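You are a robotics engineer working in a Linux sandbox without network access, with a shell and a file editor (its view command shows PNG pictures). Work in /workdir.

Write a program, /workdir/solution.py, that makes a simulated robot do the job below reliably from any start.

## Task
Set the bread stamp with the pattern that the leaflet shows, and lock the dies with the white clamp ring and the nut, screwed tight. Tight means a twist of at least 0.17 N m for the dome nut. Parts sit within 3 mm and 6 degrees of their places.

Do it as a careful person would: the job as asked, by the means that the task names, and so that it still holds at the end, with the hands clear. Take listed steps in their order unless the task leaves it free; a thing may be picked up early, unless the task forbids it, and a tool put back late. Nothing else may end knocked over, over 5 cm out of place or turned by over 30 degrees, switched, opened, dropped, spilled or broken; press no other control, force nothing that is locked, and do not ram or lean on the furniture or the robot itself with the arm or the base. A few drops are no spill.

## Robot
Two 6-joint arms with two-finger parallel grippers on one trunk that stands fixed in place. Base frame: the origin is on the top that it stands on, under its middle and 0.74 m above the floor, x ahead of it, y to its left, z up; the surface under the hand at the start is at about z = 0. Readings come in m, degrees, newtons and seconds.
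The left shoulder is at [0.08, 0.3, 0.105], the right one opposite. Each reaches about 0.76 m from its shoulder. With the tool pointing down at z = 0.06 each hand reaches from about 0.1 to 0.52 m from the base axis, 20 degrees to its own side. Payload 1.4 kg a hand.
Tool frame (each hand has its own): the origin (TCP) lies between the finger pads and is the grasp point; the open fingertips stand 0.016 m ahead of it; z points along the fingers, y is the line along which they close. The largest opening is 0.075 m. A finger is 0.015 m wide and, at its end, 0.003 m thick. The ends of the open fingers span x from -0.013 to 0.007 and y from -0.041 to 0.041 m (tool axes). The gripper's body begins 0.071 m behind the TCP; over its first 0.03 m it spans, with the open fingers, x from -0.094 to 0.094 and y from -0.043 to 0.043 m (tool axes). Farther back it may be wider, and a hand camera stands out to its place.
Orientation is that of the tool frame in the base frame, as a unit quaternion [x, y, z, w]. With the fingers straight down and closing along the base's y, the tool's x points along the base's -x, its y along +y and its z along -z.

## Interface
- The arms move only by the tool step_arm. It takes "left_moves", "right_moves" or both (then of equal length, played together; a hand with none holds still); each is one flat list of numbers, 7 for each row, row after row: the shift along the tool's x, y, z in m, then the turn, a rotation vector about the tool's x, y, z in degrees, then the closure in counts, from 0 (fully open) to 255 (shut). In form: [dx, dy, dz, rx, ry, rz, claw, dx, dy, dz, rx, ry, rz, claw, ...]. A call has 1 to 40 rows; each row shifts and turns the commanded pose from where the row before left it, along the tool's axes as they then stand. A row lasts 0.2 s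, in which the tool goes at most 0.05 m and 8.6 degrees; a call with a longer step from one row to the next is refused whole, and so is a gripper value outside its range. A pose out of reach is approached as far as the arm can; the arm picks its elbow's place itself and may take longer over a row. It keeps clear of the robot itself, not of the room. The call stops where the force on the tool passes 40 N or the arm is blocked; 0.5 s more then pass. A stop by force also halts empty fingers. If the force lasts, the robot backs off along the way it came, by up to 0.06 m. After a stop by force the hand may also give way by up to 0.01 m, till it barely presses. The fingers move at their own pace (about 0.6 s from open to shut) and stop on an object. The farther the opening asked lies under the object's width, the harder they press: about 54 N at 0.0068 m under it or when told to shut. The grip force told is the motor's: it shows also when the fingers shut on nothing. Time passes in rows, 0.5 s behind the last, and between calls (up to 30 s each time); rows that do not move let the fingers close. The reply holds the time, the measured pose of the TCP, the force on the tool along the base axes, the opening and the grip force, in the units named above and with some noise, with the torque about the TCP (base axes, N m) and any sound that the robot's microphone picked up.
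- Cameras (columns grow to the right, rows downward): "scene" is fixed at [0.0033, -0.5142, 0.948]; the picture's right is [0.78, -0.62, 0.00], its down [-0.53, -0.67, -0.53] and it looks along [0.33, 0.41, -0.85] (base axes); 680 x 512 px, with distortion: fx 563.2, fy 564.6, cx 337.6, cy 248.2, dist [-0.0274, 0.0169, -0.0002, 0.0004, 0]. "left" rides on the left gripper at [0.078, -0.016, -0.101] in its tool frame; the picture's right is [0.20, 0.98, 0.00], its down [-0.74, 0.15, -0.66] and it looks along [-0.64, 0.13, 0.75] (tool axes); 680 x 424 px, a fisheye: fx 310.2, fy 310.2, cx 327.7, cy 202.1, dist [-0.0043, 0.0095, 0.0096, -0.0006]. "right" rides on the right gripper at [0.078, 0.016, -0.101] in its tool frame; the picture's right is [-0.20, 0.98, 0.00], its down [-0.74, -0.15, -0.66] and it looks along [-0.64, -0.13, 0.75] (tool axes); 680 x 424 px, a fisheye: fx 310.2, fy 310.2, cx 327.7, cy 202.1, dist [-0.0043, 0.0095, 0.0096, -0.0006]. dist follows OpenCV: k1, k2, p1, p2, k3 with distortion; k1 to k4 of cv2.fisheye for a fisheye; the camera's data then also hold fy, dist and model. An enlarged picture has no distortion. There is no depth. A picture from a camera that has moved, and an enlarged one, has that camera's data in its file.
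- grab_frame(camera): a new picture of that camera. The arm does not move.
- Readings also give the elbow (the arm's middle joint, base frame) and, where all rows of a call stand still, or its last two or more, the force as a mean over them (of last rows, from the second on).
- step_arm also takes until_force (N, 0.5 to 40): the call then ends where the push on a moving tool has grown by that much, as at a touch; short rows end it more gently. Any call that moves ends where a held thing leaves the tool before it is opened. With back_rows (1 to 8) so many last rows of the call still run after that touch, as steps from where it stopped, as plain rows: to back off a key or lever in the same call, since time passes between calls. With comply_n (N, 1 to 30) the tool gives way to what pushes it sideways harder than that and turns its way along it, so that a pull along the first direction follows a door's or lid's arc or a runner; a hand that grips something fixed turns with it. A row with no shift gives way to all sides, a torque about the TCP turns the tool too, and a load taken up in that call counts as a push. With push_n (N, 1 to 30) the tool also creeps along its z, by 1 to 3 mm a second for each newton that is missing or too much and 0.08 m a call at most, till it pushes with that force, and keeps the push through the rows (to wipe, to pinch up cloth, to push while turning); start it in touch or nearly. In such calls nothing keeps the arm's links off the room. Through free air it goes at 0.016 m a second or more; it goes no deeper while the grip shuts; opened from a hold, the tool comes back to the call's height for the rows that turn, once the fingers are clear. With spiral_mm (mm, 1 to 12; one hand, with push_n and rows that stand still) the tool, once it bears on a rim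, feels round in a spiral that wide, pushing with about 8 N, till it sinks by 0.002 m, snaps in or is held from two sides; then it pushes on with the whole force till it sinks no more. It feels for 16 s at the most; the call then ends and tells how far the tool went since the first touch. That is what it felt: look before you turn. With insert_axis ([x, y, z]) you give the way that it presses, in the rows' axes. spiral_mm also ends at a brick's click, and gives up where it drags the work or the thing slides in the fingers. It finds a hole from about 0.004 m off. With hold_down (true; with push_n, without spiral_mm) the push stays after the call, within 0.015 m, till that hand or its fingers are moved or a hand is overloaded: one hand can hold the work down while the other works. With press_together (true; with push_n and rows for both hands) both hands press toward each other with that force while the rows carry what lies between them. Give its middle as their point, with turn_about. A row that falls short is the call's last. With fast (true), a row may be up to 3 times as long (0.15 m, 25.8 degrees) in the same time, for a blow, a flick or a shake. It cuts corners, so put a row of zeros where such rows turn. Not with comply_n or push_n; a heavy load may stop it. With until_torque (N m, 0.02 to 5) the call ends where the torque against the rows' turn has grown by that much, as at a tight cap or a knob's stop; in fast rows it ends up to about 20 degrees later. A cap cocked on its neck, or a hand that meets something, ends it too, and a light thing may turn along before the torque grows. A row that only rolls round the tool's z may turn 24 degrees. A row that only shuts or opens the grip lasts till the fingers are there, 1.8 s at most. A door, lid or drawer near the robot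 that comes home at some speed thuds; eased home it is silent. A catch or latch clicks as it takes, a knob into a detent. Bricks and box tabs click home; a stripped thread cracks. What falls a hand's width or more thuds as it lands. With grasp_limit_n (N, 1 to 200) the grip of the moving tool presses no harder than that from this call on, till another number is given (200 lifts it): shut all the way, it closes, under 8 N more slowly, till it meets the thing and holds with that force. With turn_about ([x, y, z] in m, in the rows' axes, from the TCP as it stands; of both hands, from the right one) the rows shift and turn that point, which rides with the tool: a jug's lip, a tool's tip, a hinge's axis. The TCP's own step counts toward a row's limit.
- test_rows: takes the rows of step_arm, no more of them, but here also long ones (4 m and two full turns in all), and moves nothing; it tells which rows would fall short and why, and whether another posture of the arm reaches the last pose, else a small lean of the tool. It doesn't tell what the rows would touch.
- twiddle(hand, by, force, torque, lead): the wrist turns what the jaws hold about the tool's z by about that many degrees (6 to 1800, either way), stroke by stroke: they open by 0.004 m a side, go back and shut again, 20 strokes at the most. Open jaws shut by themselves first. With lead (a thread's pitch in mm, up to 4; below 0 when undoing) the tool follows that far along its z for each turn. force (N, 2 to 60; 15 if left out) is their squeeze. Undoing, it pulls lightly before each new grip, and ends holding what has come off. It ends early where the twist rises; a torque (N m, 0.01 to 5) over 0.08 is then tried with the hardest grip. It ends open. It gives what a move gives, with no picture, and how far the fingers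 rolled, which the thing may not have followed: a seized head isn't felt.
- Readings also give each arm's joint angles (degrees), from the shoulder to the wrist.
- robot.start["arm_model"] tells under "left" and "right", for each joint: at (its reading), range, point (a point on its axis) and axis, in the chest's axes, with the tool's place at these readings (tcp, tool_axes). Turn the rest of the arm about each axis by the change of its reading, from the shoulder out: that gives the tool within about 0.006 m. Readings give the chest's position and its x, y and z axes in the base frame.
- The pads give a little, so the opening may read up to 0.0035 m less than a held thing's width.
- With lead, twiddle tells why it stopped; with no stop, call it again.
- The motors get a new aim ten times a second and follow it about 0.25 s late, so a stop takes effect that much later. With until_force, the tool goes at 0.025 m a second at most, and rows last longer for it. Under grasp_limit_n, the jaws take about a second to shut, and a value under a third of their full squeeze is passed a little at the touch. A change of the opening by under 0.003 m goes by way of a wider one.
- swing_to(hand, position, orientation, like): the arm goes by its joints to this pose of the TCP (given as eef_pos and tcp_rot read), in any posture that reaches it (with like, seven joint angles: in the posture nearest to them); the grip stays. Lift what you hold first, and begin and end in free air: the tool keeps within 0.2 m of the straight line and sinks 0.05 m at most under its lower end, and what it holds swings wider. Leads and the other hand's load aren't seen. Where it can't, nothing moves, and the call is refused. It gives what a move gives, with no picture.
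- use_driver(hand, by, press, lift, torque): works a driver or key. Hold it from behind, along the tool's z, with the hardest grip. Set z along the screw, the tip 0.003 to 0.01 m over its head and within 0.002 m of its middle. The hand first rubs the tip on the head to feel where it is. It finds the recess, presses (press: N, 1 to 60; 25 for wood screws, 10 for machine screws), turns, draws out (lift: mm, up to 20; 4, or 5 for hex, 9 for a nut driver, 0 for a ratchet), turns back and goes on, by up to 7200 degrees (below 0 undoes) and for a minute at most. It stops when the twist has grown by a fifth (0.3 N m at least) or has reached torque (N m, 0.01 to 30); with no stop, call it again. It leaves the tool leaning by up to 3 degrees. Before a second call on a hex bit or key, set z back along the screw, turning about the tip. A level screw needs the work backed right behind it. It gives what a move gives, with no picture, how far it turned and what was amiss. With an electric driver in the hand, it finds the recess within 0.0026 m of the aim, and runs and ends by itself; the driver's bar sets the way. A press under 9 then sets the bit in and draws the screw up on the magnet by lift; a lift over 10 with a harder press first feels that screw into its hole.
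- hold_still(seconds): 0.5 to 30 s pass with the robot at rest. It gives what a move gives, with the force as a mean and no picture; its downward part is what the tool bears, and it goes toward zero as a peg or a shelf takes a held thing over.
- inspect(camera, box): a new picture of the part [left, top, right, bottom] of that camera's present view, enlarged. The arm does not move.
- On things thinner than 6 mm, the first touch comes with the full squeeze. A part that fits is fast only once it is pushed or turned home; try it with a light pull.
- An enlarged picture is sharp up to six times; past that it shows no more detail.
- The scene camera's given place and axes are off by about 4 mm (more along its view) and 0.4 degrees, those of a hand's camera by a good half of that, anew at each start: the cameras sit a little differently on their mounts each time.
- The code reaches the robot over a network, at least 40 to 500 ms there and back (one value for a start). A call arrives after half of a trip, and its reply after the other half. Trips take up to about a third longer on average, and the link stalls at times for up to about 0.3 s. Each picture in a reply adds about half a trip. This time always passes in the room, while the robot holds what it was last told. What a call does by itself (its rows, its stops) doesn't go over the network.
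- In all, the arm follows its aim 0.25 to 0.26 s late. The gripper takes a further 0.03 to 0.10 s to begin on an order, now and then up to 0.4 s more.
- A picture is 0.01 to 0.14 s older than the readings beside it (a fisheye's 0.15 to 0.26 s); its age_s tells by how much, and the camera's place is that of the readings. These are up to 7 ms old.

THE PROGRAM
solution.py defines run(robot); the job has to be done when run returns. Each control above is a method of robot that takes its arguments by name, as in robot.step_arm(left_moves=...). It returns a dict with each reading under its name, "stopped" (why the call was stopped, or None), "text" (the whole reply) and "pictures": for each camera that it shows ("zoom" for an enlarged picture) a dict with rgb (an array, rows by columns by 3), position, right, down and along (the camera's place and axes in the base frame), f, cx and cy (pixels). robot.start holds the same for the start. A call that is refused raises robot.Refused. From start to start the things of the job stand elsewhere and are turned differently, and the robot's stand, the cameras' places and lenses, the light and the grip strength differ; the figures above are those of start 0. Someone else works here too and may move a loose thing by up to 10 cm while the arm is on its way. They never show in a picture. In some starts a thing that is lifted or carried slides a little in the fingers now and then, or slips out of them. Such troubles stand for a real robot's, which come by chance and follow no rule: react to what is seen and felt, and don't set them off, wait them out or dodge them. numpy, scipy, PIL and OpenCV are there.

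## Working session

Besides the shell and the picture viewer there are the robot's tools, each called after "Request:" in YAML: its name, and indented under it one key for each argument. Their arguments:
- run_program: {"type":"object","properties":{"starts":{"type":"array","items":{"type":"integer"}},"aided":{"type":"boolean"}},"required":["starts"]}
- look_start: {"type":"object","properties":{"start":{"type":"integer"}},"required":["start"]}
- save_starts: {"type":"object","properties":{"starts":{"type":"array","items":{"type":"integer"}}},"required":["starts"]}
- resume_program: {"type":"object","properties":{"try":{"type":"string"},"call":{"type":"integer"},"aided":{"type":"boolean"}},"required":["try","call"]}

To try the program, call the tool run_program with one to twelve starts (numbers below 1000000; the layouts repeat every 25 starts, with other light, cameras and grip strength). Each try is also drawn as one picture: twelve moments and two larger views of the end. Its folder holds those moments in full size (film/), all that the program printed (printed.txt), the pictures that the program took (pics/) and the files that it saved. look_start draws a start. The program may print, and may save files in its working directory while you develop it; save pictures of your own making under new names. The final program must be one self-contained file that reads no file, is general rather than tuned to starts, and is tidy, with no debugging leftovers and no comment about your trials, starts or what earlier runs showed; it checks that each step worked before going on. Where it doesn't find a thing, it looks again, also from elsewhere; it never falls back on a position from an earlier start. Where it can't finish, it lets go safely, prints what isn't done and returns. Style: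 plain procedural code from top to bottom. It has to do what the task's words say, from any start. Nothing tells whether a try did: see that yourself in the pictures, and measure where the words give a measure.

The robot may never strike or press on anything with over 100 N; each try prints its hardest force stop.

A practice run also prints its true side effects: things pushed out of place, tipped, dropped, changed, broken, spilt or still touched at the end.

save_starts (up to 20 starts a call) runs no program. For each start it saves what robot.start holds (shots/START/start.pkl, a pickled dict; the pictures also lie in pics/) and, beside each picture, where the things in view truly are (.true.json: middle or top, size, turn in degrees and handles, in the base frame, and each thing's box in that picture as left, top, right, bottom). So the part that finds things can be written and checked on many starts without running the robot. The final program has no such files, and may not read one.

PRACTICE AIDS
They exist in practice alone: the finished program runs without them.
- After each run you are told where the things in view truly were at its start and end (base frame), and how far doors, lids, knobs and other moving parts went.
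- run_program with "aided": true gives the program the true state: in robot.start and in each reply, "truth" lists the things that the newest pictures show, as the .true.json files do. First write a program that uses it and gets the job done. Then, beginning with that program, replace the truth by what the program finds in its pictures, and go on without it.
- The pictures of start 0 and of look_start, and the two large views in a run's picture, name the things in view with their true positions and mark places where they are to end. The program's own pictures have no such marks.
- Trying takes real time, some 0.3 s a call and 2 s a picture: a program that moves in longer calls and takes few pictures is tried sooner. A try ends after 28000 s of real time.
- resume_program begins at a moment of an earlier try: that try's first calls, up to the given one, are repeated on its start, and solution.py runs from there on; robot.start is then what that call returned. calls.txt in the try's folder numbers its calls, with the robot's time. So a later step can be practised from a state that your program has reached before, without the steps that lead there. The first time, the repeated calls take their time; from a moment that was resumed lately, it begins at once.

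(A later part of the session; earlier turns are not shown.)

View /workdir/dev/a.jpg

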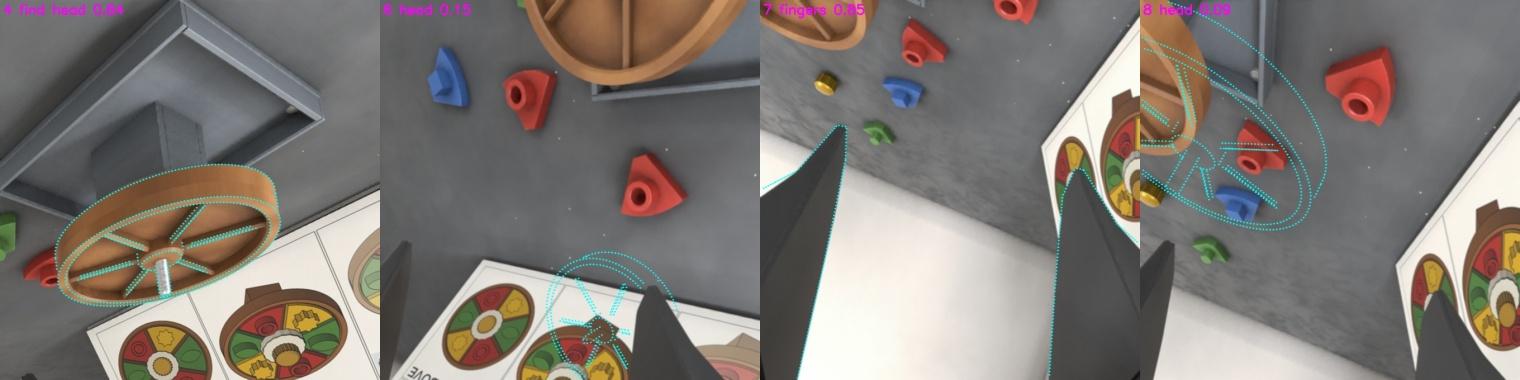

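```bash
cd /workdir && wc -l src/*.py && cat src/60_survey.py
```

```text
   71 src/10_base.py
   37 src/20_shape_tools.py
   70 src/25_shapes.py
  196 src/30_fit.py
  208 src/40_arm.py
  134 src/50_motion.py
  252 src/55_look.py
  355 src/60_survey.py
  205 src/70_plan.py
  275 src/80_work.py
   71 src/90_run.py
 1874 total
# ---------------------------------------------------------------- finding things on the table

CELL = 4 * MM
TABLE_GRID = np.stack(np.meshgrid(np.arange(-0.2, 1.0, CELL), np.arange(-0.9, 0.9, CELL), indexing="ij"), -1)


def open_pixels(job, view):
    """1 where the picture does not show the robot."""
    mask, back = np.ones(view["rgb"].shape[:2], np.float32), inv(view["pose"])
    in_front = [MAST_BALLS]
    for arm in job["arms"]:
        centres, radii = arm_balls(arm, arm["q"], arm["width"])
        in_front += [balls(arm["foot"] / MM * [1, 1, 0.2], arm["foot"] / MM, 55, 3), np.c_[centres[0], radii]]
        if norm((back @ eye_of(arm))[:3, 3]) < 0.02:
            mask[silhouette(view, finger_shape(arm["width"]), inv(arm["mount"])) > 0] = 0
            in_front[-1] = in_front[-1][:LINK_BALLS]
    for ball in np.concatenate(in_front):
        centre = apply(back, ball[:3])
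        if centre[2] > 2 * ball[3]:
            radius = int(0.85 * view["f"] * ball[3] / norm(centre))
            cv2.circle(mask, project(view, centre).astype(int).tolist(), radius, 0, -1)
    return mask


def from_above(view, images, height, grid):
    """The images as they lie on a level plane at that height; 0 outside the view."""
    seen = apply(inv(view["pose"]), np.dstack([grid, np.full(grid.shape[:2], height)]))
    pixels = project(view, seen)
    inside = in_picture(view, pixels) & (seen[..., 2] > 0.02)
    return [sample(image, pixels) * inside for image in images]


def disc(radius, hole=-1):
    r = np.hypot(*np.ogrid[-int(radius):int(radius) + 1, -int(radius):int(radius) + 1])
    kernel = ((r <= radius) & (r > hole)).astype(np.float32)
    return kernel / kernel.sum()


def spots(job, view, colour, radius, height, centre, within):
    """Places near centre where a patch of that colour and size lies at that height, the clearest first."""
    free, back = open_pixels(job, view), inv(view["pose"])
    for part in job["parts"]:
        if part["state"] == "set" and (back @ part["pose"])[2, 3] > 0.05:
            free[silhouette(view, SHAPES[part["kind"]], back @ part["pose"]) > 0] = 0
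    images = [likeness(view, colour if colour in HUES else "grey"), free, view["hsv"][..., 2]]
    like, free, value = from_above(view, images, height, TABLE_GRID)
    if job["leaflet"] is not None:
        cells = apply(back, level(TABLE_GRID.reshape(-1, 2) / MM, height / MM))
        free *= ~hidden(cells, LEAFLET_AND_WALL, back @ job["leaflet"]).reshape(free.shape)
    if colour == "white":
        usual = cv2.medianBlur((value * 200).clip(0, 255).astype(np.uint8), 23) / 200
        like = like * ramp(value / (usual + 0.02), 1.03, 1.35).astype(np.float32)
    patch, margin = disc(radius / CELL), disc(2.4 * radius / CELL, 1.6 * radius / CELL)
    score = cv2.filter2D(like * free, -1, patch) / (cv2.filter2D(free, -1, patch) + 0.3)
    score -= 1.5 * cv2.filter2D(like * (free if colour in HUES else 1), -1, margin)
    score[norm(TABLE_GRID - centre[:2], axis=2) > within] = 0
    found = []
    while len(found) < 4 and score.max() > 0.15:
        found.append(np.r_[TABLE_GRID[np.unravel_index(score.argmax(), score.shape)], height])
        score[norm(TABLE_GRID - found[-1][:2], axis=2) < 1.8 * radius] = 0
    return found


def on_level(eye, T, height, centre=(0, 0, 0)):
    """The pose T (camera frame), slid along the line of sight till its centre is at that height, and set level."""
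    seen = eye @ T
    ray = apply(seen, centre) - eye[:3, 3]
    place = eye[:3, 3] + ray * (height - eye[2, 3]) / ray[2]
    return shift(*place) @ spin(2, bearing(seen[:, 0])) @ shift(*-np.array(centre))


# ---------------------------------------------------------------- the leaflet

SHEET = shift(0, -0.0965, 0.005) @ spin(0, 60)  # x to the right and y up the page, from the middle of its lower edge
PANELS = np.array([-152, -51, 50, 150.5])  # mm; two rows of four pictures
PANEL_ROWS = (190, 63)
TOP_VIEW = (150.3, 63.3)
PRINTED_DIES = np.r_[circle(29, 6) + TOP_VIEW, [(-14, 255), (85.7, 253), (187, 255)]]  # the top view's, then the steps'
DIES = ("leaf die", "sun die", "ring die", "block die")


def on_sheet(points):
    return apply(SHEET, level(np.array(points, float), 0))


def leaflet_shape():
    page = rectangle(210, 148.5) + [0, 148.5]
    frames = [rectangle(50, 65) + [x, y] for x in (-151.5, -50.5, 50.2, 151) for y in (202, 70.5)]
    edges = [loop(on_sheet(outline)) for outline in [page, circle(45.2, 36) + TOP_VIEW, *frames]]
    return [piece("paper", [solid(on_sheet(page) + [0, 0.003, 0], on_sheet(page), slack=1)], edges)]


LEAFLET = leaflet_shape()


def leaflet_guesses(job, view):
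    """Poses at which two rows of coloured pictures on pale paper would explain the view, the best first."""
    between = np.r_[PANELS - 50, 201]
    rows = [(y, np.r_[PANELS - 27, PANELS + 27], 1) for y in PANEL_ROWS]
    rows += [(y, between, 0) for y in (225, 148, 103, 15)] + [(250, PANELS - 15, 0), (282, np.arange(20, 200, 40), 0)]
    grid, rgb = TABLE_GRID[::2, ::2], cv2.GaussianBlur(view["rgb"], (0, 0), 1)
    images = [np.sqrt(rgb.min(2) / 255), ramp(view["hsv"][..., 1], 0.1, 0.4), open_pixels(job, view)]
    maps = []
    for y, _, _ in rows:
        pale, coloured, free = from_above(view, images, on_sheet([[0, y]])[0, 2], grid)
        layer = np.dstack([free, coloured * free, pale * free, pale * pale * free])
        maps.append(cv2.blur(layer.astype(np.float32), (2, 2)))
    guesses = []
    for heading in range(-180, 180, 5):
        sums = np.zeros((2, *maps[0].shape), np.float32)
        for (y, xs, inked), layer in zip(rows, maps):
            for point in apply(spin(2, heading), on_sheet([[x, y] for x in xs])):
                sums[inked] += np.roll(layer, -np.round(point[:2] / (2 * CELL)).astype(int), (0, 1))
        count = sums[..., 0] + 1e-3
        coloured, pale, square = (sums[..., k] / count for k in (1, 2, 3))
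        score = coloured[1] - coloured[0] + 2 * (pale[0] - pale[1]) - 2 * np.sqrt(abs(square[0] - pale[0] ** 2))
        score *= np.sqrt(count[0] * count[1]) / (np.sqrt(count[0] * count[1]) + 8)
        score[grid @ spin(2, heading)[:2, 1] < 0.25] = -np.inf  # the page faces the robot
        best = np.unravel_index(score.argmax(), score.shape)
        guesses.append((score[best], shift(*grid[best], 0) @ spin(2, heading)))
    return [T for _, T in sorted(guesses, key=lambda guess: -guess[0])[:6]]


def pictures_seen(view, T):
    """How many of the page's pictures show where the pose T has them, less those that should and do not."""
    marks = np.r_[circle(27, 12), [(-42, -45), (42, -45), (-45, 32), (45, 32)]]
    pixels = project(view, apply(T, [on_sheet(marks + (x, y)) for x in PANELS for y in PANEL_ROWS]))
    picture, paper = np.split(sample(view["hsv"], pixels)[..., 1], [12], 1)
    in_sight = (sample(view["open"], pixels) * in_picture(view, pixels))[:, :12]
    return ((2 * ramp(picture - np.median(paper, 1, keepdims=True), 0.04, 0.12) - 1) * in_sight).mean(1).sum()


def fit_leaflet(view, guesses, reaches):
    """The leaflet's pose (camera frame) and a score for it. The frames repeat, so the pictures settle which is which."""
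    found = []
    for guess in guesses:
        T = fit(view, LEAFLET, guess, (), (0.01, 2), reaches)[0]
        T = max((T @ shift(0.1007 * k, 0, 0) for k in range(-2, 3)),
                key=lambda other: pictures_seen(view, other) - 4 * norm((other - guess)[:3, 3]))
        T, share = fit(view, LEAFLET, T, (), (0.01, 2), reaches[-3:])
        found.append((T, pictures_seen(view, T) * ramp(share, 0.35, 1)))
    return max(found, key=lambda result: result[1])


def find_leaflet(job, camera):
    view = look(job, camera)
    view["open"] = open_pixels(job, view)
    T, score = fit_leaflet(view, inv(view["pose"]) @ leaflet_guesses(job, view), (10, 7, 5, 3))
    trace_fit("leaflet", view, LEAFLET, T, (), score, (view["pose"] @ T)[:3, 3] / MM, turn_of(view["pose"] @ T))
    if score > 0.4:
        read_leaflet(job, camera, view["pose"] @ T)


def read_leaflet(job, camera, guess):
    """Measure the leaflet's pose and read the dies that it shows. False if the picture does not bear it out."""
    view = look(job, camera, apply(guess, corners(LEAFLET) * [1.25, 1, 1]))
    view["open"] = open_pixels(job, view)
    guesses = [inv(view["pose"]) @ guess @ shift(*aside) for aside in [(0, 0, 0), *around(0, 0.02), *around(0, 0.04)]]
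    T, score = fit_leaflet(view, guesses, (24, 16, 8, 4, 3))
    trace_fit("page", view, LEAFLET, T, (), score, (view["pose"] @ T)[:3, 3] / MM, turn_of(view["pose"] @ T))
    place = on_level(view["pose"], T, 0.13, (0, -0.02, 0.13))
    as_before = job["leaflet"] is not None and abs((inv(job["leaflet"]) @ place)[0, 3]) < 0.05
    if score < max(0.8, job["leaflet_score"] * (not as_before)):
        return False
    job.update(leaflet=place, leaflet_score=max(score, job["leaflet_score"]),
               printed=job["printed"] if as_before else [None] * 9)
    for index, centre in enumerate(PRINTED_DIES):
        pixels = project(view, apply(T, on_sheet(np.r_[circle(2, 6), circle(5, 12)] + centre)))[None]
        shares = [sample(likeness(view, SHAPES[kind][0]["colour"]), pixels).mean() for kind in DIES]
        in_sight = in_picture(view, pixels).all() and sample(view["open"], pixels).min() > 0.5
        if in_sight and 2 * max(shares) - sum(shares) > 0.6 and job["printed"][index] is None:
            job["printed"][index] = DIES[np.argmax(shares)]
    trace("printed", job["printed"])
    return True


# ---------------------------------------------------------------- the first look round

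def find_head(job, camera):
    for place in spots(job, look(job, camera), "brown", 0.05, HEAD_HEIGHT + 0.004, np.array([0.3, 0]), 0.5):
        view, shape = look(job, camera, around(place, 0.1)), SHAPES["head"]
        masked = dict(view, open=open_pixels(job, view))
        T, share = seek_head(masked, inv(view["pose"]) @ shift(*place[:2], HEAD_HEIGHT), fingers_in_view(camera))
        visible, whole = (len(edge_points(picture, shape, T, (), 6)[0]) for picture in (masked, view))
        trace_fit("find head", masked, shape, T, (), share, (view["pose"] @ T)[:3, 3] / MM, turn_of(view["pose"] @ T), visible, whole)
        if share > 0.6 and visible > 0.5 * whole and tilt_of(view["pose"] @ T) < 10:
            job.update(head=on_level(view["pose"], T, HEAD_HEIGHT), head_found_by=camera)
            return


def find_head_and_leaflet(job):
    """Use the scene camera, before and after the arms draw back, and then the hands' cameras too as they pan."""
    scene = job["scene"]
    find_leaflet(job, scene)
    pans = [(arm, side * np.sign(arm["foot"][1])) for side in (-35, -60, -10) for arm in job["arms"]]
    for mover, pan in [(scene, 0), *pans]:
        make_room_for(job, mover)
        if pan and not travel(job, mover, PARKED + [pan, 0, 0, -22, 0, 0]):
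            continue
        for camera in [scene, mover] if pan else [scene]:
            if job["leaflet_score"] < (1.5 if pan else 4):
                find_leaflet(job, camera)
            if job["head"] is None:
                find_head(job, camera)
        if job["head"] is not None and job["leaflet_score"] >= 1.5:
            break
    return job["head"] is not None and job["leaflet"] is not None


def learn_arm(job, arm):
    """Look at the head from several sides, to learn the camera's seat and the error of the arm's readings."""
    tried, clearest = [], 0.5
    while len(arm["sightings"]) < 3 and len(tried) < 6 and go_and_face(job, arm, job["head"][:3, 3], 0.2, avoid=tried):
        tried.append(arm["q"])
        if clearest < 0.85:
            mount, share = find_fingers(job, arm)
            if share > clearest:
                arm["mount"], clearest = mount, share
        see_head(job, arm, sure=False)
    arm["highest"][3] = min(HIGHEST[3], TRUE_BEND - arm["error"][3])
    trace("error", arm["name"], arm["error"], error_at_home(arm) / MM)
    return len(arm["sightings"]) > 1


def move_head(job, T):
    """Take the head to stand at T, and learn the arms' errors anew. Returns how badly that suits what they saw."""
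    job["head"] = T
    for arm in job["arms"]:
        arm["sightings"] = [(q, seen @ nearest_sixth(tool_at(arm, q) @ arm["mount"] @ seen, T), T, weight)
                            for q, seen, _, weight in arm["sightings"]]
        calibrate(arm)
    return sum(arm["misfit"] for arm in job["arms"])


def nearest_sixth(head, other):
    """The turn by whole pockets that best lines the head's x up with that of the other pose."""
    return spin(2, 60 * round(bearing((inv(head) @ other)[:, 0]) / 60))


def locate_head(job):
    """The two arms know better than one camera where the head stands. Its first pocket lies as on the leaflet."""
    first = job["head"] @ nearest_sixth(job["head"], job["leaflet"])
    turned = min(range(-30, 30), key=lambda angle: min(angle ** 2 / 2, 1.5) + move_head(job, first @ spin(2, angle)))
    move_head(job, first @ spin(2, turned))
    change = shift(*-np.mean([error_at_home(arm)[:2] for arm in job["arms"]], 0), 0)
    move_head(job, change @ job["head"] @ nearest_sixth(job["head"], job["leaflet"]))
    if job["head_found_by"] is job["scene"]:
        job["scene"]["pose"] = change @ job["scene"]["pose"]
    trace("located", turned, change[:2, 3] / MM, *(arm["error"] for arm in job["arms"]))


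def read_steps(job):
    """What goes where, in the leaflet's order: (kind, pocket) for the dies, then clamp ring and nut. Or None."""
    tried, checked = [], False
    for arm in sorted(job["arms"], key=lambda arm: (inv(job["leaflet"]) @ shift(*arm["foot"]))[1, 3]) * 4:
        unread = [centre for centre, kind in zip(PRINTED_DIES, job["printed"]) if kind is None]
        if checked and not unread:
            break
        target = apply(job["leaflet"], on_sheet(unread or [(0, 230)])[0])
        if go_and_face(job, arm, target, 0.33, (job["leaflet"] @ SHEET)[:3, 2], tried):
            tried.append(arm["q"])
            checked |= read_leaflet(job, arm, job["leaflet"])
    pattern, order = job["printed"][:6], job["printed"][6:]
    if None in pattern or order.count(None) > 1:
        return None
    order = [kind or min(pattern, key=order.count) for kind in order]
    pockets = sorted(range(6), key=lambda pocket: (order + pattern).index(pattern[pocket]))
    return [(pattern[pocket], pocket) for pocket in pockets] + [("clamp ring", None), ("nut", None)]


# ---------------------------------------------------------------- finding the parts

def nearest_arm(job, place):
    return min(job["arms"], key=lambda arm: norm(arm["foot"] - place))


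def loose_parts(job, kind):
    return [part for part in job["parts"] if part["kind"] == kind and part["state"] == "loose"]


def missing(job, wanted):
    return [kind for kind, number in wanted.items() if sum(part["kind"] == kind for part in job["parts"]) < number]


def examine(job, camera, kind, place):
    """The pose of a part of that kind that lies at the place, or None."""
    shape, view = SHAPES[kind], look(job, camera, around(place, 0.05))
    blockers = blockers_near(job, camera, place)
    T, share = recognise(job, view, kind, place - [0, 0, 0.01], blockers, 0.02)
    seen, coloured = view["pose"] @ T, likeness(view, shape[0]["colour"])[silhouette(view, shape, T) > 0]
    visible, whole = (len(edge_points(view, shape, T, things, 6)[0]) + 1 for things in (blockers, ()))
    upright, on_the_table = tilt_of(seen) < 6, abs(lowest(kind, seen)) < 0.035 * T[2, 3]
    needed = FOUND + 0.1 * (not upright) + 0.4 * ramp(visible / whole, 0.55, 0.15)
    trace_fit("scan " + kind, view, shape, T, blockers, share, seen[:3, 3] / MM, bearing(seen[:, 0]), tilt_of(seen), lowest(kind, seen) / MM, coloured.mean() if share else 0, visible, whole)
    if share < needed or coloured.mean() < 0.3:
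        return None
    if upright and on_the_table:
        return on_level(view["pose"], T, MIDDLE[2], MIDDLE)
    if kind not in job["fallen"] or not (on_the_table or over_tray(job, seen) or share > 0.75):
        return None
    return grounded(view["pose"], kind, seen) if on_the_table else seen


def scan(job, camera, wanted):
    """Add the parts that this camera shows to those known, till there are as many of each kind as wanted."""
    wide, centre = look(job, camera), job["head"][:3, 3]
    for kind in missing(job, wanted):
        colour, radius = SHAPES[kind][0]["colour"], 0.012 if kind == "nut" else 0.018
        places = spots(job, wide, colour, radius, 0.01, centre, 0.65)
        if kind in job["fallen"]:
            on_head = spots(job, wide, colour, radius, HEAD_HEIGHT + 0.018, centre, 0.06)[:2]
            smaller = [place for place in spots(job, wide, colour, 0.5 * radius, 0.015, centre, 0.65)
                       if all(norm(place - other) > 0.03 for other in places)]
            places = on_head * (camera is not job["scene"]) + places + smaller
        for place in places:
            taken = [apply(part["pose"], MIDDLE) for part in loose_parts(job, kind)]
            if kind not in missing(job, wanted) or any(norm(place - other) < 0.025 for other in taken):
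                continue
            seen = examine(job, camera, kind, place)
            known = [part["pose"] for part in job["parts"]] + job["mirages"] * (camera is job["scene"])
            if seen is not None and all(norm((other - seen)[:3, 3]) > 0.008 for other in known):
                job["parts"].append(dict(kind=kind, pose=seen, state="loose"))
                job["table"].append(seen[:2, 3])


def search(job, wanted, near=None):
    """Look till as many parts are known as wanted: near a place if there is one, from afar, and then all round."""
    all_round = [job["head"][:3, 3], *apply(job["head"], level(circle(280, 8)[[0, 4, 6, 7, 5, 1, 3]], -74))]
    close_by, tried = [near] * (near is not None), []
    for step in close_by + [job["scene"]] + close_by * 2 + job["arms"] + all_round:
        if not missing(job, wanted):
            return True
        if isinstance(step, dict):
            make_room_for(job, job["scene"])
            scan(job, step, wanted)
        elif go_and_face(job, nearest_arm(job, step), step, 0.27, avoid=tried[-2:]):
            tried.append(nearest_arm(job, step)["q"])
            scan(job, nearest_arm(job, step), wanted)
    return not missing(job, wanted)


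def find_another(job, kind, near=None):
    return search(job, {kind: 1 + sum(part["kind"] == kind for part in job["parts"])}, near)


def find_again(job, part):
    """The part is not where it was thought to be; from now on, its kind may also be found fallen over."""
    near = np.r_[part["pose"][:2, 3], HEAD_HEIGHT * over_tray(job, part["pose"])]
    trace("LOST", part["kind"], near / MM)
    job["parts"] = [other for other in job["parts"] if other is not part]
    job["mirages"].append(part["pose"])
    job["fallen"].add(part["kind"])
    find_another(job, part["kind"], near)
```

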